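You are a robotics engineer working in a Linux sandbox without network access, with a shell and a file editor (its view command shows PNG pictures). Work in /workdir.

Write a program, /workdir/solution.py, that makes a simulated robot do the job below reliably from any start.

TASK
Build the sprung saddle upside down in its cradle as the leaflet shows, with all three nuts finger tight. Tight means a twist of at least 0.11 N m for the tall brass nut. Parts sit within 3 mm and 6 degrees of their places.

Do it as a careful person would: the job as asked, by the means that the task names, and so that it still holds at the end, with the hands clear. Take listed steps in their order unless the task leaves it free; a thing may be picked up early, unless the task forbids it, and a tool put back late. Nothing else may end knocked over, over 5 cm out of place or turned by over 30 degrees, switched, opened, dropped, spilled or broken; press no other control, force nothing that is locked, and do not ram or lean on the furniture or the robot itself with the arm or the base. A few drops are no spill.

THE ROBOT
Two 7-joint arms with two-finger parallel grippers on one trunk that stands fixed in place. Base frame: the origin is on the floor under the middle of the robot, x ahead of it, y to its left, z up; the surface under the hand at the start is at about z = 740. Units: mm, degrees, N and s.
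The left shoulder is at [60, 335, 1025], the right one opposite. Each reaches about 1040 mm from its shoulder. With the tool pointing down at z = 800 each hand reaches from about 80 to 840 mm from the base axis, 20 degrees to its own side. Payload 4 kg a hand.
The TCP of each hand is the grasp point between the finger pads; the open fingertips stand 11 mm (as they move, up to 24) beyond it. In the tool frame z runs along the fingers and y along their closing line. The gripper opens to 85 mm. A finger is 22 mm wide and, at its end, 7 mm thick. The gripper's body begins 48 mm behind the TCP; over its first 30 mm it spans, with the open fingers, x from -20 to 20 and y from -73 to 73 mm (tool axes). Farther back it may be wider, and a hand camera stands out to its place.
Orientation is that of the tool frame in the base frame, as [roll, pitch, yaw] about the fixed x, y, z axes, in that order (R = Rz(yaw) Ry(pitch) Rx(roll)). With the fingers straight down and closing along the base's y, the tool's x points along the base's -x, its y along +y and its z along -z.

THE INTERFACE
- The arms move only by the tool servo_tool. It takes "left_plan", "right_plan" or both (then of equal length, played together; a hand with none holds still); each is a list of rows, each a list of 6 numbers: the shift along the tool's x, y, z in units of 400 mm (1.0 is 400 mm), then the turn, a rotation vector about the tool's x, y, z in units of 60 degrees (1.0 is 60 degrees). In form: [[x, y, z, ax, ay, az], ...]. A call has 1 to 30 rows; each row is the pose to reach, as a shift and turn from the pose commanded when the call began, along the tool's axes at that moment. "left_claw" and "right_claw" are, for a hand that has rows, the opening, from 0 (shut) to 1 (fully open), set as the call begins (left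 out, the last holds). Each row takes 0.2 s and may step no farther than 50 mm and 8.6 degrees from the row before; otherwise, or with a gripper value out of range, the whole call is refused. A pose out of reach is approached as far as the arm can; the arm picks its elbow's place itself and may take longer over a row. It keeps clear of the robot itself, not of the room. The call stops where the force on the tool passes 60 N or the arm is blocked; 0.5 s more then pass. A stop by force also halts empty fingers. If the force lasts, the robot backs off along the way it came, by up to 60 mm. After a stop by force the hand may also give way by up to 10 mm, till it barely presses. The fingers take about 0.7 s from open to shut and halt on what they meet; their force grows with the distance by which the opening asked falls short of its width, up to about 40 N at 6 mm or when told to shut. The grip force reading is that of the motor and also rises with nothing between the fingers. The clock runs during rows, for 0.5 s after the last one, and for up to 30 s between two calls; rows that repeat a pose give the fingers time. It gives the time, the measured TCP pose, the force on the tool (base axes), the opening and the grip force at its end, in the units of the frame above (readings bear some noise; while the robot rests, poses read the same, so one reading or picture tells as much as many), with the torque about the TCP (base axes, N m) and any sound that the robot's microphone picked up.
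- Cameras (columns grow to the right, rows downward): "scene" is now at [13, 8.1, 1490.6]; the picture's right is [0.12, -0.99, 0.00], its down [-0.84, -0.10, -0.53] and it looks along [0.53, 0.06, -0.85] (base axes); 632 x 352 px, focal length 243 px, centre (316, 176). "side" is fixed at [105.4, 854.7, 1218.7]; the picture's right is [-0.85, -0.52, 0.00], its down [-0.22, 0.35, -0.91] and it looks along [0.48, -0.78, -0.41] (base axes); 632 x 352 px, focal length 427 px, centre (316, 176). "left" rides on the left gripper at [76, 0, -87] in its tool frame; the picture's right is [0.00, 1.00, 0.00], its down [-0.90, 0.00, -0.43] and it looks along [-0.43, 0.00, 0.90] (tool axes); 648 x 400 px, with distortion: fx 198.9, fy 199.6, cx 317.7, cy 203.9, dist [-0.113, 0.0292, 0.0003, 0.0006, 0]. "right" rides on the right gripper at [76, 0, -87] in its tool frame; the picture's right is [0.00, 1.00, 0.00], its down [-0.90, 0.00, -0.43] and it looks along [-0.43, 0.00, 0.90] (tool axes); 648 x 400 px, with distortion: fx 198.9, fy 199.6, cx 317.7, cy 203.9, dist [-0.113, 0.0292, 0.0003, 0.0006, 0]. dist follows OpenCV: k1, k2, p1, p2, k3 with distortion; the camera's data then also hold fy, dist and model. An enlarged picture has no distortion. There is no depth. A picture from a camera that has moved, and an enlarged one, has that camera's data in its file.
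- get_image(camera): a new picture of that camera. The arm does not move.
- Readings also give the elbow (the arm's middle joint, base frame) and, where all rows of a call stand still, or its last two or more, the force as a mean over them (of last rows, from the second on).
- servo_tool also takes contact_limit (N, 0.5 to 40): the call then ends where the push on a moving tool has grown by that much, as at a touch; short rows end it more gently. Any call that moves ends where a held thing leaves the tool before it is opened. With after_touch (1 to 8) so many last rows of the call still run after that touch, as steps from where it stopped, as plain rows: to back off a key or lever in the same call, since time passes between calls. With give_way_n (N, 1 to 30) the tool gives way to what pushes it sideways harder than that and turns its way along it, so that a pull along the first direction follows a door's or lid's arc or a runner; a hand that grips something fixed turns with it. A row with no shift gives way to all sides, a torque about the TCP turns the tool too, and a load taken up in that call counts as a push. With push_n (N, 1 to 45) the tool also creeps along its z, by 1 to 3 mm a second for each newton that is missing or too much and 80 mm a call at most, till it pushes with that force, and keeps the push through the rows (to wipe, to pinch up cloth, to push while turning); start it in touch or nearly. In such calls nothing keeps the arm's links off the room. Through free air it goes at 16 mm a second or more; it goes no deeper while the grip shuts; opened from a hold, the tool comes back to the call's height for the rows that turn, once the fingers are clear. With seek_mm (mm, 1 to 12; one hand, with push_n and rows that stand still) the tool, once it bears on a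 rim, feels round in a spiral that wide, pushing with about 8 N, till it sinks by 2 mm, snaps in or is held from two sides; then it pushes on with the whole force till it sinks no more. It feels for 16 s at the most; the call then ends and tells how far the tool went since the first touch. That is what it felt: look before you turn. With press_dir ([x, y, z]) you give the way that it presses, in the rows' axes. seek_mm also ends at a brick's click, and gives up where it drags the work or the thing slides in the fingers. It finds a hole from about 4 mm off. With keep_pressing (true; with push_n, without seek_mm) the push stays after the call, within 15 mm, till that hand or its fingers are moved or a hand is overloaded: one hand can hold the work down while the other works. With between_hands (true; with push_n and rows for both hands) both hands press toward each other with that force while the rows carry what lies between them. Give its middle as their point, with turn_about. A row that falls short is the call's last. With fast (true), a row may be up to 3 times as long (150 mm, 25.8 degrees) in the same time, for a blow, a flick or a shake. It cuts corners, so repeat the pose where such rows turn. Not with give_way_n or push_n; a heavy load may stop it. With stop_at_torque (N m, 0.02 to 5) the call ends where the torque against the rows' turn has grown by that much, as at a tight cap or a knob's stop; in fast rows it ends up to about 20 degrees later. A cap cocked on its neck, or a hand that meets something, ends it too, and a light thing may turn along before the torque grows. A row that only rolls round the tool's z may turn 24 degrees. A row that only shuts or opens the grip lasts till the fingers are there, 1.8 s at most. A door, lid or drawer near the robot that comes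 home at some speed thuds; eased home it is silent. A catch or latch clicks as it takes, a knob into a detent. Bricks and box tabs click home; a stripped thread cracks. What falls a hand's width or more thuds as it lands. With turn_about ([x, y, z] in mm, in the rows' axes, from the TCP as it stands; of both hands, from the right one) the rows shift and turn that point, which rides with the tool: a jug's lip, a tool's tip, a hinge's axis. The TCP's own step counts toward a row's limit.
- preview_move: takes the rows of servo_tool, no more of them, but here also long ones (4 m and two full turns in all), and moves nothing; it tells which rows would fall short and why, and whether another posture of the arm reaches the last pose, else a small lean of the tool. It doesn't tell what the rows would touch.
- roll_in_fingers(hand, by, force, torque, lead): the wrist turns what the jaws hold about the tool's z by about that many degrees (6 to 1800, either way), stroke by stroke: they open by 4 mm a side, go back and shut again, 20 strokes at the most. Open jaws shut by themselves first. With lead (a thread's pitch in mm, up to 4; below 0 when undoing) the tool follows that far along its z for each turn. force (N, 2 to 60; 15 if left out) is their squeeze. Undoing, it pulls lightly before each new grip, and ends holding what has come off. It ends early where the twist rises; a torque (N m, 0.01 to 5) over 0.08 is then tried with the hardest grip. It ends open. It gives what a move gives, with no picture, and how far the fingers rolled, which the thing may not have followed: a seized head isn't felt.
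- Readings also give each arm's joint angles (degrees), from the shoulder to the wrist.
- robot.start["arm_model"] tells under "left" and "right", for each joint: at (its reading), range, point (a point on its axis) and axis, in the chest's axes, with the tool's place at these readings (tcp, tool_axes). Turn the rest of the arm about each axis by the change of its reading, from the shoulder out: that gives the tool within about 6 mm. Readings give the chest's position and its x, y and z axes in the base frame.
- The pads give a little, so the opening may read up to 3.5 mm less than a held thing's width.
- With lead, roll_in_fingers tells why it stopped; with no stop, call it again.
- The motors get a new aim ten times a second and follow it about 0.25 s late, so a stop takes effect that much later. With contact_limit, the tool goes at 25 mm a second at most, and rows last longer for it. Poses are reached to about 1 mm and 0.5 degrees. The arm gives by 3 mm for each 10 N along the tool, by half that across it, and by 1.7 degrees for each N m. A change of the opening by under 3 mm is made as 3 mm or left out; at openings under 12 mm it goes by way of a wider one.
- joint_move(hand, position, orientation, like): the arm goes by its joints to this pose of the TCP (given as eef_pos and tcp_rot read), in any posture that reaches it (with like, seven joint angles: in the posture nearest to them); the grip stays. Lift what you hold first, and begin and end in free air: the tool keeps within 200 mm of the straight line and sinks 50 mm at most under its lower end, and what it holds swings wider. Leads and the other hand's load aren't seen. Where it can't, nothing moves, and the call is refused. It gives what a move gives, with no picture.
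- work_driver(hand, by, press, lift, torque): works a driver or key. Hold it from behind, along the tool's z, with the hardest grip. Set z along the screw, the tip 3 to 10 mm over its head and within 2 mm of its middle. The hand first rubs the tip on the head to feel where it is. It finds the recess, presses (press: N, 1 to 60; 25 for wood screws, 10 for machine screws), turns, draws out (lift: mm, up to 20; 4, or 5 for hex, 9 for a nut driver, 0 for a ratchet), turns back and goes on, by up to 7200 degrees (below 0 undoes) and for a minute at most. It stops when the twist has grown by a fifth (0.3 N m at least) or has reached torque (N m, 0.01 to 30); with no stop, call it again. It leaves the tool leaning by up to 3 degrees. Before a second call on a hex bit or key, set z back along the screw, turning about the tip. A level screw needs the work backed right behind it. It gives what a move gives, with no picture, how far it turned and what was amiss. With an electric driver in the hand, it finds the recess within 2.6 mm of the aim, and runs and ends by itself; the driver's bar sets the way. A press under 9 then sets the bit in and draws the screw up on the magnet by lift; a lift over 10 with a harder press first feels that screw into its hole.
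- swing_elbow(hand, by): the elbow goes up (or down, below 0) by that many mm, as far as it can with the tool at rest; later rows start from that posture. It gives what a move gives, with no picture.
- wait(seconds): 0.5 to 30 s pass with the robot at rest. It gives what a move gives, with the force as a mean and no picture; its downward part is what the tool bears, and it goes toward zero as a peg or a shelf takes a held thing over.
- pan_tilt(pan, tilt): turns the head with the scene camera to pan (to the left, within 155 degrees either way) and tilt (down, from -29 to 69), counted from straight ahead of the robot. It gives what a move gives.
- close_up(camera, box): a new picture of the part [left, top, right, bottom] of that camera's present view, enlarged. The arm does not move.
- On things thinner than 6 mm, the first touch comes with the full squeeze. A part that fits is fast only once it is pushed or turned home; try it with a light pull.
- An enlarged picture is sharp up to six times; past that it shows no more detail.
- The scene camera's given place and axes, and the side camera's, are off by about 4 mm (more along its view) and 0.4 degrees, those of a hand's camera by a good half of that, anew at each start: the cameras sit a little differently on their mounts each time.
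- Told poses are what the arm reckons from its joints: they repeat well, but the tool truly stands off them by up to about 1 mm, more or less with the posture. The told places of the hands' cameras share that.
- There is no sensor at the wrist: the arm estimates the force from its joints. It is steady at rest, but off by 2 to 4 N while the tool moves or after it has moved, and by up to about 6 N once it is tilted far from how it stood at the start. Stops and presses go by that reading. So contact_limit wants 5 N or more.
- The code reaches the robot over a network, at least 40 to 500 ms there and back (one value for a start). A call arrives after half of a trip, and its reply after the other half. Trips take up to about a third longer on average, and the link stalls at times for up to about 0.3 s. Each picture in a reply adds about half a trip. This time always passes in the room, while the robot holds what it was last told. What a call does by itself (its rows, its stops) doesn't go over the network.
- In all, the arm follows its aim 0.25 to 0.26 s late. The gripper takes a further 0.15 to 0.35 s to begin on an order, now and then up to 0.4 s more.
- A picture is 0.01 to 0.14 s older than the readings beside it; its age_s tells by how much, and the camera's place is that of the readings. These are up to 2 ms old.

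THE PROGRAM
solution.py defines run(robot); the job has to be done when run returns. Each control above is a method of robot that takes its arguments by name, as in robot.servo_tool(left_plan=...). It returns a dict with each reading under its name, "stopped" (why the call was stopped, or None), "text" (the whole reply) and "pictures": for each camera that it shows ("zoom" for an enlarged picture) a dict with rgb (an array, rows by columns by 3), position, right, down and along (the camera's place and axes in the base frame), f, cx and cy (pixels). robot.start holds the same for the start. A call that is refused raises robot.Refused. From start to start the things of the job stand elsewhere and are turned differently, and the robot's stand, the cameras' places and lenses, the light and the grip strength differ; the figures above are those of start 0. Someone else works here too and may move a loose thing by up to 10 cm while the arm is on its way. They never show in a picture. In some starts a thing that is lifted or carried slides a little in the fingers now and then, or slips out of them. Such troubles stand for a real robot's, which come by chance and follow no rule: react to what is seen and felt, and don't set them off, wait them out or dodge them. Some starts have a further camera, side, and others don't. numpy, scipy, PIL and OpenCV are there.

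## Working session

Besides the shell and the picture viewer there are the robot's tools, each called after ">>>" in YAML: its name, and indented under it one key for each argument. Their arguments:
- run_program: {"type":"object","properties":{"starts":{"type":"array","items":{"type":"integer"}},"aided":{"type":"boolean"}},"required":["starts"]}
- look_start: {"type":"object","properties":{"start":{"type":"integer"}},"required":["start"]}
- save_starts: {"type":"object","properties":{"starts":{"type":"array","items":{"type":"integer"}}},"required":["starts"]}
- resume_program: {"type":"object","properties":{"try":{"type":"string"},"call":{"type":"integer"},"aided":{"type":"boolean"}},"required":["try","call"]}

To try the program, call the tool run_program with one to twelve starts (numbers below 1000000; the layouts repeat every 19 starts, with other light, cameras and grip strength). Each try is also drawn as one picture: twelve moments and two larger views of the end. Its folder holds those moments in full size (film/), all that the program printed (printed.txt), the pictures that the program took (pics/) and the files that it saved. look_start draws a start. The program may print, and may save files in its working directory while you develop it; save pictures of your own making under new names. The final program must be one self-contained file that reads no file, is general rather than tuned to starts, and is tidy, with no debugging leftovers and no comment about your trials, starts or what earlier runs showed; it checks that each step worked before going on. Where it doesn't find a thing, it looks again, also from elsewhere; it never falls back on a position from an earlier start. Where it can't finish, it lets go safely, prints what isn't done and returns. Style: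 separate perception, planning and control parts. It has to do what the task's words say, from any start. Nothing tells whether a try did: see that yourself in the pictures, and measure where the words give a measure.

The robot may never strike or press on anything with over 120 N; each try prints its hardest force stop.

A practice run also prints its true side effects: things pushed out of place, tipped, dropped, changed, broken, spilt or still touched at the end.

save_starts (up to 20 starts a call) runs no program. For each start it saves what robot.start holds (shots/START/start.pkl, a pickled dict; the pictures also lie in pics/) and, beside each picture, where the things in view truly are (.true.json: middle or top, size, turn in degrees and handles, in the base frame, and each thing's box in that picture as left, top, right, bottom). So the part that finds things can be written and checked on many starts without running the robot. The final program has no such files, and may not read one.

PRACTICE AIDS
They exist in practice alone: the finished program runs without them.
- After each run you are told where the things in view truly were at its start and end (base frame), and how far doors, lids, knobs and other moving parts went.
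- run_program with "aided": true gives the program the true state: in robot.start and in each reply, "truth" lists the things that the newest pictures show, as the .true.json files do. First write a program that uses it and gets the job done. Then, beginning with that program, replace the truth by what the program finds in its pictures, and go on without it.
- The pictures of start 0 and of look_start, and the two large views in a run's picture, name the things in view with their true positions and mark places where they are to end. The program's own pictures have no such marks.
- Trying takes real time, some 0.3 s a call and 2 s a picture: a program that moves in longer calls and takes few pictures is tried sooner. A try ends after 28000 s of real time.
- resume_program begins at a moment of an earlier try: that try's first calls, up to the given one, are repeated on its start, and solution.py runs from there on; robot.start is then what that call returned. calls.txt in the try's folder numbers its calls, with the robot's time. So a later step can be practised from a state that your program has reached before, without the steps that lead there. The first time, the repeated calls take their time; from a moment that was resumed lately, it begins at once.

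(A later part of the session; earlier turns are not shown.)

```bash
cd /workdir; ls; wc -l src/*.py; cat src/a_geometry.py src/b_models.py
```

```text
dev
pics
runs
shots
solution.py
src
start0
  265 src/a_geometry.py
  167 src/b_models.py
  230 src/c_fit.py
  132 src/d_scene.py
  171 src/d_tparts.py
  327 src/e_plan.py
  139 src/g_control.py
 1431 total
import functools
import itertools
import math
from dataclasses import dataclass, field

import cv2
import numpy as np
from scipy.spatial.transform import Rotation

# ======================================================================================
# Geometry: poses and simple solids (mm and degrees throughout)
# ======================================================================================

X, Y, Z = np.eye(3)


def unit(v):
    v = np.asarray(v, float)
    return v / np.maximum(np.linalg.norm(v, axis=-1, keepdims=True), 1e-9)


def turn(axis, degrees=1.0):
    """Rotation matrix for the rotation vector axis * degrees."""
    return cv2.Rodrigues(np.radians(np.asarray(axis, float) * degrees))[0]


def turn_vector(rotation):
    return Rotation.from_matrix(rotation).as_rotvec(degrees=True)


def angle(a, b):
    return math.degrees(math.atan2(np.linalg.norm(np.cross(a, b)), np.dot(a, b)))


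def swing(a, b):
    """The smallest rotation that takes direction a to direction b."""
    axis = np.cross(a, b)
    if np.linalg.norm(axis) < 1e-9:
        axis = np.cross(a, X if abs(unit(a)[0]) < 0.9 else Y)
    return turn(unit(axis), angle(a, b))


def heading(v):
    return math.degrees(math.atan2(v[1], v[0]))


def wrap(degrees, period=360.0):
    return (degrees + period / 2) % period - period / 2


def pose(position=(0, 0, 0), rotation=None):
    matrix = np.eye(4)
    matrix[:3, 3] = position
    if rotation is not None:
        matrix[:3, :3] = rotation
    return matrix


def inverse(matrix):
    return pose(-matrix[:3, :3].T @ matrix[:3, 3], matrix[:3, :3].T)


def carry(matrix, points):
    return np.asarray(points, float) @ matrix[:3, :3].T + matrix[:3, 3]


def shifted(matrix, offset):
    return pose(matrix[:3, 3] + offset, matrix[:3, :3])


def blend(a, b, share):
    """The pose that lies this share of the way from a to b."""
    step = inverse(a) @ b
    return a @ pose(share * step[:3, 3], turn(turn_vector(step[:3, :3]), share))


def line_samples(a, b, step):
    """Points along a straight edge, and its direction at each."""
    count = max(1, round(np.linalg.norm(b - a) / step))
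    share = (np.arange(count)[:, None] + 0.5) / count
    return a + share * (b - a), np.tile(unit(b - a), (count, 1))


def circle_samples(centre, radius, step):
    count = max(12, round(2 * math.pi * radius / step))
    a = np.linspace(0, 2 * math.pi, count, endpoint=False)
    cos, sin, zero = np.cos(a), np.sin(a), np.zeros(count)
    return centre + radius * np.stack([cos, sin, zero], 1), np.stack([-sin, cos, zero], 1)


def slab_span(start, rate, low, high):
    """Where start + t * rate lies between low and high."""
    rate = np.where(np.abs(rate) < 1e-9, 1e-9, rate)
    a, b = (low - start) / rate, (high - start) / rate
    return np.minimum(a, b), np.maximum(a, b)


class Convex:
    """A solid that fills the hull of its edges, holes aside."""

    @functools.cache
    def convex_pieces(self):
        return [edge_points([self], 4)]


class Ring(Convex):
    """A cylinder along z, hollow if it has a bore."""

    def __init__(self, diameter, bore, low, high, at=(0, 0)):
        self.outer, self.inner = diameter / 2, bore / 2
        self.low, self.high, self.at = low, high, np.array([*at, 0.0])

    def distance(self, points):
        radial = np.linalg.norm((points - self.at)[:, :2], axis=1) - self.outer
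        axial = np.maximum(self.low - points[:, 2], points[:, 2] - self.high)
        return (np.hypot(np.maximum(radial, 0), np.maximum(axial, 0))
                + np.minimum(np.maximum(radial, axial), 0))

    def hides(self, points, rays, reach):
        p, d = (points - self.at)[:, :2], rays[:, :2]
        enter, leave = slab_span(points[:, 2], rays[:, 2], self.low + 0.02, self.high - 0.02)
        enter, leave = np.maximum(enter, 0), np.minimum(leave, reach)
        a, b = np.maximum((d * d).sum(1), 1e-9), (p * d).sum(1)

        def inside(radius):
            half = np.sqrt(np.maximum(b * b - a * ((p * p).sum(1) - radius ** 2), 0))
            return np.maximum(np.minimum(leave, (half - b) / a)
                              - np.maximum(enter, (-half - b) / a), 0)

        return inside(self.outer - 0.02) - inside(self.inner + 0.02) > 0.05

    def edges(self, eye, step):
        found = [circle_samples(self.at + Z * z, radius, step)
                 for radius in (self.outer, self.inner) if radius for z in (self.low, self.high)]
        to_eye = (eye - self.at) * [1, 1, 0]
        if np.linalg.norm(to_eye) > self.outer and self.high - self.low > step:
            spread = math.degrees(math.acos(self.outer / np.linalg.norm(to_eye)))
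            for side in (spread, -spread):
                flank = self.at + turn(Z, side) @ unit(to_eye) * self.outer
                found.append(line_samples(flank + Z * self.low, flank + Z * self.high, step))
        return found


class Bore(Ring):
    """The rims of a hole in another solid."""

    def __init__(self, diameter, low, high):
        super().__init__(diameter, diameter, low, high)

    def edges(self, eye, step):
        return [circle_samples(Z * z, self.outer, step) for z in (self.low, self.high)]


class Prism(Convex):
    """A convex outline, counter-clockwise, drawn out along z."""

    def __init__(self, corners, low, high):
        self.corners = np.array([[*corner, 0.0] for corner in corners])
        self.low, self.high = low, high
        sides = np.cross(unit(np.roll(self.corners, -1, 0) - self.corners), Z)
        self.normals = np.vstack([sides, Z, -Z])
        self.offsets = np.append((sides * self.corners).sum(1), [high, -low])

    def distance(self, points):
        return (points @ self.normals.T - self.offsets).max(1)

    def hides(self, points, rays, reach):
        enter, leave = slab_span(points @ self.normals.T, rays @ self.normals.T,
                                 -1e5, self.offsets - 0.02)
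        return np.minimum(leave.min(1), reach) - np.maximum(enter.max(1), 0) > 0.05

    def edges(self, eye, step):
        found = []
        for a, b in zip(self.corners, np.roll(self.corners, -1, 0)):
            found += [line_samples(a + Z * z, b + Z * z, step) for z in (self.low, self.high)]
            found.append(line_samples(a + Z * self.low, a + Z * self.high, step))
        return found


def box(xs, ys, zs):
    (x0, x1), (y0, y1) = sorted(xs), sorted(ys)
    return Prism([(x0, y0), (x1, y0), (x1, y1), (x0, y1)], *sorted(zs))


class Wire:
    """A round rod bent along a line of points."""

    def __init__(self, path, diameter):
        path = np.array(path, float)
        self.starts, self.spans, self.radius = path[:-1], np.diff(path, axis=0), diameter / 2
        self.squares = (self.spans ** 2).sum(1)

    def distance(self, points):
        offset = points[:, None] - self.starts
        share = np.clip((offset * self.spans).sum(2) / self.squares, 0, 1)
        return np.linalg.norm(offset - share[..., None] * self.spans, axis=2).min(1) - self.radius

    def hides(self, points, rays, reach):
        along_span = points @ self.spans.T - (self.starts * self.spans).sum(1)
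        along_ray = (points * rays).sum(1)[:, None] - rays @ self.starts.T
        both = rays @ self.spans.T
        share = np.clip((along_span - along_ray * both) / np.maximum(self.squares - both ** 2, 1e-6), 0, 1)
        depth = np.clip(share * both - along_ray, 0, reach[:, None])
        apart = (points ** 2).sum(1)[:, None] - 2 * points @ self.starts.T + (self.starts ** 2).sum(1)
        gap = (apart + depth ** 2 + share ** 2 * self.squares
               + 2 * (depth * along_ray - share * along_span - depth * share * both))
        return (gap < (self.radius - 0.15) ** 2).any(1)

    def edges(self, eye, step):
        lengths = np.sqrt(self.squares)
        ends = np.cumsum(lengths)
        run = np.arange(step / 2, ends[-1], step)
        k = np.searchsorted(ends, run)
        points = self.starts[k] + self.spans[k] * (1 - (ends[k] - run) / lengths[k])[:, None]
        tangents = unit(self.spans[k])
        aside = self.radius * unit(np.cross(tangents, eye - points))
        return [(points + aside, tangents), (points - aside, tangents)]

    def convex_pieces(self):
        ball = self.radius * np.vstack([np.eye(3), -np.eye(3)])
        return [np.vstack([start + ball, start + span + ball]) for start, span in zip(self.starts, self.spans)]


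class Lines:
    """Bare straight edges."""

    def __init__(self, lines):
        self.lines = np.array(lines, float)

    def hides(self, points, rays, reach):
        return np.zeros(len(points), bool)

    def edges(self, eye, step):
        return [line_samples(a, b, step) for a, b in self.lines]


def edge_points(solids, step):
    return np.vstack([edge[0] for solid in solids for edge in solid.edges(np.zeros(3), step)])


@dataclass
class Body:
    """Solids that stand at a pose; the gripper keeps at least the margin away from them."""
    solids: list
    at: np.ndarray = field(default_factory=pose)
    margin: float = 2.0

    def distance(self, points):
        local = carry(inverse(self.at), points)
        return np.min([solid.distance(local) for solid in self.solids], axis=0)

    def hides(self, points, eye):
        local = carry(inverse(self.at), points)
        rays = carry(inverse(self.at), eye) - local
        reach = np.linalg.norm(rays, axis=1)
        return np.any([solid.hides(local, rays / reach[:, None], reach) for solid in self.solids], axis=0)

    def outline(self, eye, step, others=()):
        """Points and tangents, in the base frame, of the edges that can be seen from eye."""
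        local_eye = carry(inverse(self.at), eye)
        edges = [edge for solid in self.solids for edge in solid.edges(local_eye, step)]
        points = carry(self.at, np.vstack([edge[0] for edge in edges]))
        tangents = np.vstack([edge[1] for edge in edges]) @ self.at[:3, :3].T
        seen = ~np.any([body.hides(points, eye) for body in (self, *others)], axis=0)
        return points[seen], tangents[seen]
# ======================================================================================
# Models: the parts, the job board and the gripper
# ======================================================================================

HOLE = 9.6


@dataclass(frozen=True, eq=False)
class Kind:
    """A kind of part, modelled about its own z axis as it sits in the finished saddle."""
    name: str
    colour: str
    solids: list
    width: float            # between the finger pads
    low: float
    high: float
    grip: tuple             # the point that goes between the pads
    bites: tuple            # how far the fingertips may reach past that point, best first
    period: float = 0.0     # it looks the same after this turn about z; 0 if it is round
    two_ended: bool = False
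    hull: list = None       # simpler solids that enclose it
    flats: tuple = None     # the turns about z at which the pads lie flat on it; None for any

    @property
    def keyed(self):
        """Whether it fits only at one turn about z."""
        return self.period == 360 and not self.two_ended

    def rim(self):
        return edge_points(self.hull or self.solids, 4)

    def depth(self, rotation):
        """How far its lowest point lies under its origin."""
        return -(self.rim @ rotation[2]).min()


def hexagon(across):
    return [across / math.sqrt(3) * turn(Z, a)[:2, 0] for a in range(30, 390, 60)]


def coil():
    turns = np.linspace(-2.5, 2.5, 91)
    rise = np.sign(turns) * np.interp(np.abs(turns), (0, 1.75, 2.5), (0, 18.3, 20.4))
    return Wire([turn(Z, 360 * t) @ X * -18.4 + Z * z for t, z in zip(turns, rise)], 5)


def rail(side):
    bends = [(-165, 5.9, -27.8), (-150, 12, -27.4), (-118, 21.5, 3.4), (-50, 21.5, 3.4), (-20, 41, 2.5)]
    return Wire([(x, side * y, z) for x, y, z in bends], 6.8)


SEAT = Kind("spring seat", "dark", [Ring(46, HOLE, -4, 0), Ring(29.6, HOLE, 0, 4)], 46, -4, 4, (0, 0, -2), (5, 3))
CAP = Kind("spring cap", "pale", [Ring(46, HOLE, 0.5, 3.5), Ring(29.6, HOLE, -3.5, 0.5)], 46, -3.5, 3.5, (0, 0, 2), (7, 3.5))
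BUFFER = Kind("buffer", "orange", [Ring(22.8, 8.8, -17.8, 17.8)], 23, -18, 18, (0, 0, 5), (9, 5), two_ended=True)
BUSH = Kind("nose bush", "pale", [Ring(22, HOLE, -11, 11)], 22, -11, 11, (0, 0, 2), (8, 4), two_ended=True)
SPRING = Kind("coil spring", "chrome", [coil()], 42, -23, 23, (0, 0, 5), (12, 6), 360, True, [Ring(42, 32, -23, 23)])
NUT = Kind("nut", "brass", [Prism(hexagon(14), -5.5, 5.5), Bore(8.4, -5.5, 5.5)], 14, -5.5, 5.5, (0, 0, 0), (3.5, 2),
           60, True, flats=tuple(range(30, 360, 60)))
FRAME = Kind("rail frame", "dark", [Ring(23, HOLE, 0, 3.4, (0, -55)), Ring(23, HOLE, 0, 3.4, (0, 55)),
                            Ring(23, HOLE, -31, -27.6, (-176, 0)), rail(1), rail(-1)],
             50, -31, 7, (-78, 0, 3.4), (10, 6), 360, flats=(0, 180))
BRACKET = Kind("reflector bracket", "red", [Ring(22.8, HOLE, 0, 3, (-55, 0)), Ring(22.8, HOLE, 0, 3, (55, 0)),
                                     box((-46.8, 46.8), (-11.5, 3.9), (0, 3)),
                                     box((-25.8, 25.8), (-6.5, -1.6), (3, 34)),
                                     box((-23.3, 23.3), (-11.8, -6.5), (7.3, 32.4))],
               10, 0, 34, (0, -6.7, 22), (10,), 360, flats=(0, 180))

# The job board's frame has its origin in the middle of its top; the saddle's nose points along y.
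TABLE_HEIGHT, BOARD_THICKNESS = 740.0, 9.0
TABLE = box((-200, 600), (-720, 720), (-60, -BOARD_THICKNESS))
WALLS = [box((-600, 800), (side * 740, side * 900), (-60, 900)) for side in (1, -1)]
SLAB = box((-150, 150), (-410, 410), (-BOARD_THICKNESS, 0))
RESTS = [(SEAT, pose((30, -210, 16))), (SEAT, pose((100, -210, 16))),
         (CAP, pose((30, -285, 15.5))), (CAP, pose((100, -285, 15.5))),
         (FRAME, pose((63, 245, 44))), (BRACKET, pose((-20, 385, 12)))]
PEDESTALS = [Ring(20, 0, 0, height, (x, y)) for x, y, height in (
    (30, -210, 12), (100, -210, 12), (30, -285, 12), (100, -285, 12),
    (63, 190, 44), (63, 300, 44), (-113, 245, 13), (-75, 385, 12), (35, 385, 12))]
CRADLE = [box(xs, ys, (0, 32)) for xs, ys in (
    ((0, 60), (-144, -132)), ((-86, -74), (-95, -61)), ((134, 146), (-95, -61)),
    ((-8, 4), (77, 101)), ((56, 68), (77, 101)), ((15, 45), (131, 143)))]
DECK = 39.6


def mirrored(half):
    return [(30 + x, y) for x, y in half] + [(30 - x, y) for x, y in reversed(half)]


SHELL = [Prism(mirrored([(38, -130), (75, -119), (98, -101), (102.5, -78), (99, -60), (44, 8)]), 0, DECK),
         Prism(mirrored([(44, 8), (27, 58)]), 0, DECK),
         Prism(mirrored([(27, 58), (22, 112), (12, 130)]), 0, DECK)]
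DECK_TOP = [Prism(solid.corners[:, :2], DECK - 0.1, DECK) for solid in SHELL]
RIVETS = [Ring(5.5, 0, DECK + 0.3, DECK + 0.4, at) for at in (
    (-11.8, -117.5), (36.4, -119.1), (84.1, -113.7), (120.3, -86.5), (105.2, -42.5), (74.1, -5.5), (53.9, 38.0),
    (44.9, 85.4), (23.5, 119.2), (14.0, 72.8), (2.1, 26.0), (-22.3, -15.1), (-52.1, -53.1), (-55.8, -98.2))]
STUD_TIPS = np.array([(-25, -78, 108.7), (85, -78, 108.7), (30, 98, 74.8)])
STUDS = [Ring(8, 0, DECK, z, (x, y)) for x, y, z in STUD_TIPS]


def stud_end(x=0.0, y=0.0, z=0.0):
    """The bright, threaded end of a stud."""
    return [Ring(6, 0, z - 0.05, z, (x, y)), Ring(7.9, 0, z - 12, z - 2, (x, y))]


LANDMARKS = RIVETS + [solid for tip in STUD_TIPS for solid in stud_end(*tip)]
BOARD_OUTLINE = [SLAB, *SHELL, *CRADLE]
LEAFLET_LEAN = 27.0
LEAFLET = box((0, 1), (-210, 210), (0, 297))
LEAFLET_STAND = box((0, 180), (-210, 210), (0, 297))


@dataclass(frozen=True, eq=False)
class Step:
    """One part of the leaflet: the studs that it goes on, and its place on the saddle."""
    kind: Kind
    studs: tuple
    height: float
    yaw: float = 0.0

    @property
    def place(self):
        x, y, _ = STUD_TIPS[list(self.studs[:2])].mean(0)
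        return pose((x, y, DECK + self.height), turn(Z, self.yaw))

    def __str__(self):
        where = ("on the near rear stud", "on the far rear stud", "on the nose stud")
        return f"{self.kind.name} {where[self.studs[0]] if len(self.studs) == 1 else 'on its studs'}"


STEPS = [*(Step(kind, (stud,), height) for kind, height in ((SEAT, 4), (BUFFER, 26), (SPRING, 27), (CAP, 49.2))
           for stud in (1, 0)),
         Step(BUSH, (2,), 11), Step(FRAME, (0, 1, 2), 53, -90), Step(BRACKET, (0, 1), 56.5),
         Step(NUT, (1,), 65), Step(NUT, (0,), 65), Step(NUT, (2,), 31)]

# The gripper, in the tool frame.
PALM = -48.0
FULL_OPENING = 85.0
HOUSING = [Ring(76, 0, -140, -80), Ring(95, 0, -330, -140), box((-15, 15), (-73, 73), (-105, -80)),
           box((40, 99), (-19, 19), (-125, -77)), box((-55, -28), (-20, 20), (-124, -78)),
           box((0, 85), (-48, 48), (-205, -150))]


def fingertip(opening):
    """How far the fingertips stand beyond the TCP; each finger swings on a link."""
    return math.sqrt(57.5 ** 2 - (opening / 2 - 5.7) ** 2) - 33


def fingers(opening):
    half, tip = opening / 2, fingertip(opening)
    widest = max(65, half + 31)
    solids = [box((-20, 20), (-widest, widest), (-80, PALM))]
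    for side in (1, -1):
        for depth, inner, outer, back, front in (
                (11, half, half + 7, tip - 37.5, tip), (8, half + 6, half + 13, tip - 38, tip - 6),
                (14, half + 1, half + 31, tip - 52, tip - 38), (19, half + 1, max(52, half + 31), PALM, tip - 52)):
            solids.append(box((-depth, depth), (side * inner, side * outer), (back, front)))
    return solids


def pad_edges(opening):
    """The edges of the finger pads that the hand's camera sees."""
    half, tip = opening / 2, fingertip(opening)
    lines = [[(11, 1.5, -34), (11, 1.5, -3)], [(11, 6.7, -34), (11, 6.7, -3)],
             [(11, 2.2, -3.1), (11, 6.2, -3.1)], [(11, 2.2, -37.35), (11, 6.2, -37.35)],
             [(-8, 0, 0.2), (8, 0, 0.2)], [(-10.9, 0, -25), (-10.9, 0, -3)]]
    return [Lines((np.array(lines) + (0, half, tip)) * (1, side, 1)) for side in (1, -1)]
```

```bash
cd /workdir; cat src/c_fit.py src/d_scene.py
```

```text
# ======================================================================================
# Perception: pictures, and fitting the edges of a model to them
# ======================================================================================


def told_pose(picture):
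    axes = np.stack([picture["right"], picture["down"], picture["along"]], 1)
    return pose(picture["position"], Rotation.from_matrix(axes).as_matrix())


class View:
    """An undistorted picture from a camera that sits on a mount on its carrier (tool or head)."""

    BINS = 12

    def __init__(self, picture, carrier, mount, screens=()):
        self.rgb = picture["rgb"]
        self.f, self.centre = picture["f"], np.array([picture["cx"], picture["cy"]]) - 0.5
        self.carrier, self.mount, self.screens = carrier, mount, list(screens)
        tones = cv2.GaussianBlur(np.log(self.rgb.astype(np.float32) + 30), (0, 0), 1.0)
        grey = tones.mean(2, keepdims=True)
        tones = grey + 2 * (tones - grey)
        self.slopes = [cv2.Sobel(tones, cv2.CV_32F, *order, scale=1 / 8) for order in ((1, 0), (0, 1))]
        self.grain = max(0.004, 3 * float(np.median(np.linalg.norm(self.slopes[0], axis=2))))
        self._maps = {}

    @property
    def at(self):
        return self.carrier @ self.mount

    @property
    def eye(self):
        return self.at[:3, 3]

    def pixels(self, points):
        local = carry(inverse(self.at), points)
        return self.f * local[..., :2] / np.maximum(local[..., 2:], 1.0) + self.centre

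    def rays(self, pixels):
        flat = (np.asarray(pixels, float) - self.centre) / self.f
        return unit(np.concatenate([flat, np.ones_like(flat[..., :1])], -1)) @ self.at[:3, :3].T

    def on_level(self, pixels, z):
        rays = self.rays(pixels)
        return self.eye + rays * ((z - self.eye[2]) / rays[..., 2:])

    def inside(self, pixels, margin=3):
        return ((pixels >= margin) & (pixels < np.array(self.rgb.shape[1::-1]) - 1 - margin)).all(-1)

    def mm_per_pixel(self, point):
        return carry(inverse(self.at), point)[2] / self.f

    def outline(self, body, step, others=()):
        """Visible edge points of a body, their pixels and their normals in the picture."""
        points, tangents = body.outline(self.eye, step, [*self.screens, *others])
        pixels = self.pixels(points)
        along = self.pixels(points + 0.1 * tangents) - pixels
        keep = self.inside(pixels) & (np.linalg.norm(along, axis=1) * self.mm_per_pixel(body.at[:3, 3]) > 0.025)
        return points[keep], pixels[keep], unit(along[keep])[:, ::-1] * [1, -1]

    def silhouette(self, bodies, margin=0):
        """The pixels that these bodies cover, with so many pixels more all round."""
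        mask = np.zeros(self.rgb.shape[:2], np.uint8)
        for body in bodies:
            for solid in body.solids:
                for piece in solid.convex_pieces():
                    points = carry(body.at, piece)
                    points = points[carry(inverse(self.at), points)[:, 2] > 20]
                    if len(points) > 2:
                        cv2.fillConvexPoly(mask, cv2.convexHull(self.pixels(points).round().astype(np.int32)), 1)
        kernel = cv2.getStructuringElement(cv2.MORPH_ELLIPSE, (2 * abs(margin) + 1,) * 2)
        return (cv2.dilate if margin > 0 else cv2.erode)(mask, kernel) > 0

    def strength(self, across, along):
        """From 0 to 1: how plainly the slopes across and along a line speak for an edge on it."""
        clear = np.maximum(np.linalg.norm(across, axis=-1) - 1.5 * np.linalg.norm(along, axis=-1), 0)
        return clear ** 2 / (clear ** 2 + (2 * self.grain) ** 2)

    def edge_maps(self, slack):
        """For each direction of the normal, the strength of edges within slack pixels."""
        if slack not in self._maps:
            gx, gy = self.slopes
            maps = []
            for a in np.arange(self.BINS) * math.pi / self.BINS:
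                cos, sin = np.float32(math.cos(a)), np.float32(math.sin(a))
                edges = self.strength(gx * cos + gy * sin, gy * cos - gx * sin)
                edges = cv2.dilate(cv2.blur(edges, (3, 3)), np.ones((2 * slack + 1,) * 2, np.uint8))
                maps.append(cv2.blur(edges, (slack | 1,) * 2))
            self._maps[slack] = np.array(maps)
        return self._maps[slack]

    def nearest_edges(self, pixels, normals, reach):
        """Offset along each normal to the likeliest edge within reach pixels, and its strength."""
        steps = np.arange(-math.ceil(reach) - 1, math.ceil(reach) + 2, dtype=float)
        tangents = normals[:, ::-1] * [1, -1]
        line = pixels[:, None] + steps[:, None] * normals[:, None]
        gx, gy = (sum(cv2.remap(slope, (line + side * tangents[:, None]).astype(np.float32), None,
                                cv2.INTER_LINEAR) for side in (-1.5, 0, 1.5)) / 3 for slope in self.slopes)
        nx, ny = normals[:, None, :1], normals[:, None, 1:]
        across = gx * nx + gy * ny
        size = np.linalg.norm(across, axis=2)
        strength = self.strength(across, gy * nx - gx * ny)[:, 1:-1]
        before, here, after = size[:, :-2], size[:, 1:-1], size[:, 2:]
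        peak = (here >= before) & (here > after)
        offsets = steps[1:-1] + np.clip(0.5 * (before - after) / np.minimum(before - 2 * here + after, -1e-9), -0.5, 0.5)
        best = (peak * strength * here ** 0.25 / (1 + (2 * offsets / reach) ** 2)).argmax(1)
        rows = np.arange(len(best))
        return offsets[rows, best], (peak * strength)[rows, best]


@dataclass
class Fit:
    at: np.ndarray
    score: float


def sample_step(views, solids, at, count):
    """The spacing that puts about so many points on the edges that one view shows."""
    points, _ = Body(solids, at).outline(views[0].eye, 2.0)
    return float(np.clip(2.0 * len(points) / count, 0.3, 25.0))


def edge_scores(views, body, shifts, spacing, step, others):
    """For each shift of a body, the share of its outline that lies near edges in the views."""
    total, count = np.zeros(len(shifts)), 0
    for view in views:
        points, _, normals = view.outline(body, step, others)
        slack = max(1, round(0.5 * spacing / view.mm_per_pixel(body.at[:3, 3])))
        bins = np.round(np.arctan2(normals[:, 1], normals[:, 0]) / math.pi * View.BINS).astype(int) % View.BINS
        pixels = np.round(view.pixels(points + shifts[:, None])).astype(int)
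        inside = view.inside(pixels, 0)
        pixels[~inside] = 0
        total += (view.edge_maps(slack)[bins, pixels[..., 1], pixels[..., 0]] * inside).sum(1)
        count += len(points)
    return total / (count + 10)


def search(views, solids, guesses, shifts, others=(), keep=3):
    """Tries every guessed pose at every shift, and gives the best few."""
    spacing = np.sort(np.linalg.norm(shifts - shifts[len(shifts) // 2], axis=1))[1]
    step = sample_step(views, solids, guesses[0], 110)
    found = []
    for guess in guesses:
        scores = edge_scores(views, Body(solids, guess), shifts, spacing, step, others)
        for _ in range(keep):
            best = scores.argmax()
            found.append(Fit(shifted(guess, shifts[best]), scores[best]))
            scores[np.linalg.norm(shifts - shifts[best], axis=1) < 2.5 * spacing] = 0
    return sorted(found, key=lambda fit: -fit.score)[:keep]


def edge_equations(view, body, step, reach, others):
    """Per edge point: its offset in mm, how a shift and turn of the body changes that, its weight."""
    points, pixels, normals = view.outline(body, step, others)
    if not len(points):
        return points, np.zeros(0), np.zeros((0, 3)), np.zeros(0)
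    scale = view.mm_per_pixel(body.at[:3, 3])
    reach = max(reach / scale, 2.0)
    offsets, strength = view.nearest_edges(pixels, normals, reach)
    local = carry(inverse(view.at), points)
    slope = np.column_stack([normals, -(normals * local[:, :2]).sum(1) / local[:, 2]])
    slope = (slope * view.f * scale / local[:, 2:]) @ view.at[:3, :3].T
    return points, offsets * scale, slope, strength / (1 + (3 * offsets / reach) ** 2) ** 2


def motion_rows(points, slope, frame):
    """How the offsets change with a shift (mm) along and a turn (degrees) about a frame's axes."""
    axes = frame[:3, :3]
    return np.hstack([slope @ axes, np.cross(points - frame[:3, 3], slope) @ axes * math.pi / 180])


EDGE_NOISE = 0.4


def refine(views, solids, guess, doubt, others=(), reaches=(2.0, 2.0, 1.2, 1.2, 0.7, 0.7, 0.5, 0.5), axes=None):
    """Moves a model onto the edges; doubt tells how far it may shift along and turn about the axes."""
    axes = np.eye(3) if axes is None else axes
    stiffness = np.diag(1 / np.square(doubt))
    step = sample_step(views, solids, guess, 300)
    change, at, score = np.zeros(6), guess, 0.0
    for reach in reaches:
        normal, pull, weights = stiffness.copy(), -stiffness @ change, []
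        for view in views:
            points, offsets, slope, weight = edge_equations(view, Body(solids, at), step, reach, others)
            rows = motion_rows(points, slope, pose(at[:3, 3], axes))
            normal += rows.T @ (rows * weight[:, None]) / EDGE_NOISE ** 2
            pull += rows.T @ (offsets * weight) / EDGE_NOISE ** 2
            weights.append(np.sqrt(weight))
        change += np.linalg.solve(normal, pull)
        at = pose(guess[:3, 3] + axes @ change[:3], turn(axes @ change[3:]) @ guess[:3, :3])
        weights = np.concatenate(weights)
        score = weights.sum() / (len(weights) + 10)
    return Fit(at, float(score))


def calibrate(views, solids, guess, doubt, known, reach):
    """Finds a camera's mount from views of a model at rest and from (view, body) pairs whose
    body stands at a known pose. Gives the mount and the model's fit."""
    stiffness = np.diag(1 / np.square([*doubt, 3, 3, 3, 0.3, 0.3, 0.3]))
    first = views[0].mount
    change, at, mount, score = np.zeros(12), guess, first, 0.0
    for share in (1, 1, 0.8, 0.8, 0.6, 0.6, 0.5, 0.5, 0.4, 0.4):
        normal, pull, weights = stiffness.copy(), -stiffness @ change, []
        for view, body in [*((view, None) for view in views), *known]:
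            view.mount = mount
            scale = view.mm_per_pixel((body.at if body else at)[:3, 3])
            points, offsets, slope, weight = edge_equations(
                view, body or Body(solids, at), max(1.0, 2 * scale), reach * share * scale, ())
            rows = np.hstack([motion_rows(points, slope, pose(at[:3, 3])) * (body is None),
                              -motion_rows(points, slope, view.at)])
            normal += rows.T @ (rows * weight[:, None]) / scale ** 2
            pull += rows.T @ (offsets * weight) / scale ** 2
            weights += [] if body else [np.sqrt(weight)]
        change += np.linalg.solve(normal, pull)
        at = pose(guess[:3, 3] + change[:3], turn(change[3:6]) @ guess[:3, :3])
        mount = first @ pose(change[6:9], turn(change[9:]))
        score = np.concatenate(weights).mean()
    return mount, Fit(at, float(score))


def remount(view, seen, true):
    """The camera's mount at which a body that it sees at one pose would stand at its true pose."""
    return inverse(view.carrier) @ true @ inverse(seen) @ view.at


def grid(reach, spacing, axes=(X, Y)):
    """Shifts that fill a line, a disc or a ball, the null shift in the middle."""
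    steps = np.arange(-(reach // spacing), reach // spacing + 1) * spacing
    shifts = np.array(list(itertools.product(steps, repeat=len(axes)))) @ np.array(axes)
    return shifts[np.linalg.norm(shifts, axis=1) <= reach + 1e-6]
# ======================================================================================
# Perception: where the board, the saddle and the parts are
# ======================================================================================


@dataclass(eq=False)
class Part:
    kind: Kind
    at: np.ndarray
    located: bool = False   # seen from near by, not only from afar

    @property
    def envelope(self):
        return Body(self.kind.hull or self.kind.solids, self.at)

    @property
    def tilt(self):
        return angle(self.at[:3, 2], Z)


class Scene:
    """What is known of the table at present."""

    def __init__(self, board):
        self.board = board
        self.leaflet = None
        self.loose, self.fitted = [], []
        self.mistaken = []      # parts that seemed to be there from afar, but not from near by

    def missing(self, kind):
        """How many parts of a kind are neither fitted nor known to lie somewhere."""
        return sum(step.kind is kind for step in STEPS) - sum(part.kind is kind for part in self.loose + self.fitted)

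    def fixtures(self):
        bodies = [Body([TABLE], self.board, 1.0), Body([SLAB], self.board, 1.0),
                  Body(SHELL, self.board, 1.0), *(Body([stud], self.board) for stud in STUDS),
                  *(Body([solid], self.board, 1.5) for solid in CRADLE + PEDESTALS),
                  *(Body([wall], self.board, 25.0) for wall in WALLS)]
        if self.leaflet is not None:
            bodies.append(Body([LEAFLET_STAND], self.leaflet, 12.0))
        return bodies

    def bodies(self, without=None):
        return self.fixtures() + [
            Body(part.kind.hull or part.kind.solids, part.at, 0.5 if part in self.fitted else 3.0 if part.located else 8.0)
            for part in self.loose + self.fitted if part is not without]

    def neighbours(self, point, without=None):
        """The bodies that may hide something near a point."""
        return [part.envelope for part in self.loose + self.fitted
                if part is not without and part.located and np.linalg.norm(part.at[:3, 3] - point) < 130]


def find_pads(view, opening):
    """The mount of a hand's camera as its own finger pads tell it, and how well they match."""
    solids = pad_edges(opening)
    guess = search([view], solids, [view.carrier], grid(7, 1, (X, Y, Z)))[0]
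    fit = refine([view], solids, guess.at, (2, 2, 2, 0.2, 0.2, 0.2), reaches=(1, 1, 0.7, 0.7, 0.5, 0.5))
    return remount(view, fit.at, view.carrier), fit.score


def find_saddle(views, guess, pads):
    """The saddle's pose and the camera's mount, from views all round and views of the pads."""
    guesses = [guess @ pose(rotation=turn(Z, yaw)) for yaw in (-1.5, 0, 1.5)]
    rough = search(views, LANDMARKS, guesses, grid(18, 2, (X, Y, Z)))[0]
    return calibrate(views, LANDMARKS, rough.at, (3, 3, 3, 0.05, 0.05, 1), pads, 4)


def find_studs(views, board, studs, others):
    """The board's pose, made exact at these studs."""
    middle = STUD_TIPS[list(studs)].mean(0)
    solids = [solid for stud in studs for solid in stud_end(*STUD_TIPS[stud] - middle)]
    rough = search(views, solids, [board @ pose(middle)], grid(6, 0.5), others)[0]
    fit = refine(views, solids, rough.at, (2, 2, 0.1, 0.01, 0.01, 0.5 if len(studs) > 1 else 0.01),
                 others, reaches=(0.8, 0.8, 0.6, 0.5, 0.5))
    return Fit(fit.at @ pose(-middle), fit.score)


def find_again(view, part, others):
    """The exact pose of a part that still rests about where it was."""
    kind = part.kind
    rough = search([view], kind.solids, [part.at], grid(5, 0.5), others)[0]
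    spin = 0.5 if kind.keyed or part.tilt > 0 else 5
    return refine([view], kind.solids, rough.at, (2, 2, 0.01, 0.01, 0.01, spin), others, reaches=(1, 1, 0.7, 0.7, 0.5))


def find_fitted(view, kind, place, highest, others):
    """The pose of a part on its stud, at its place or up to so far over it."""
    guesses = [place @ pose(rotation=turn(Z, spin)) for spin in spins(kind)]
    shifts = np.array([aside + Z * z for aside in grid(0.7, 0.7) for z in np.arange(-2, highest, 0.7)])
    rough = search([view], kind.solids, guesses, shifts, others)[0]
    return refine([view], kind.solids, rough.at, (0.1, 0.1, 2, 0.3, 0.3, 0.3 if kind.keyed else 8), others,
                  reaches=(1.2, 1, 0.8, 0.8, 0.6))


def spins(kind):
    """The turns about its axis at which to look for a part."""
    return [0] if kind.keyed or not kind.period else np.arange(0, kind.period, 15 if kind is NUT else 40)


def find_held(view, kind, expected, along):
    """The pose of the part between the fingers. One picture does not tell its range, so it is
    taken to have shifted only along one direction, and turned only as the pads allow."""
    closing = view.carrier[:3, 1]
    along = unit(along - closing * (closing @ along))
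    axes = np.column_stack([np.cross(closing, along), closing, along])
    rough = search([view], kind.solids, [expected], grid(9, 0.75, (along,)))[0]
    return refine([view], kind.solids, rough.at, (0.01, 0.3, 2, 0.05, 2, 0.05), axes=axes,
                  reaches=(1.5, 1.2, 0.8, 0.8, 0.6, 0.6))


def find_board(view):
    """Roughly where the job board lies, from a view of the whole table."""
    guesses = [pose((500, 0, TABLE_HEIGHT + BOARD_THICKNESS), turn(Z, yaw)) for yaw in range(-24, 25, 2)]
    rough = search([view], BOARD_OUTLINE, guesses, grid(330, 8), keep=6)
    return max((refine([view], BOARD_OUTLINE, fit.at, (9, 9, 0.1, 0.01, 0.01, 2), reaches=(12, 9, 7, 7))
                for fit in rough), key=lambda fit: fit.score)


def aim_head(view, board):
    """The head camera's mount at which it sees the job board where the board truly is."""
    rough = search([view], BOARD_OUTLINE, [board], grid(20, 2))[0]
    fit = refine([view], BOARD_OUTLINE + RIVETS, rough.at, (5, 5, 5, 0.3, 0.3, 0.6), reaches=(8, 6, 4, 3, 3, 2, 2))
    return remount(view, fit.at, board), fit.score


def find_leaflet(view, board):
    """Where the leaflet stands behind the board."""
    guesses = [board @ pose((210, 0, -BOARD_THICKNESS), turn(Z, yaw) @ turn(Y, LEAFLET_LEAN)) for yaw in range(-30, 31, 3)]
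    rough = search([view], [LEAFLET], guesses, grid(150, 6), keep=6)
    return max((refine([view], [LEAFLET], fit.at, (6, 6, 0.1, 0.01, 0.01, 2), reaches=(10, 8, 6, 6))
                for fit in rough), key=lambda fit: fit.score)
```

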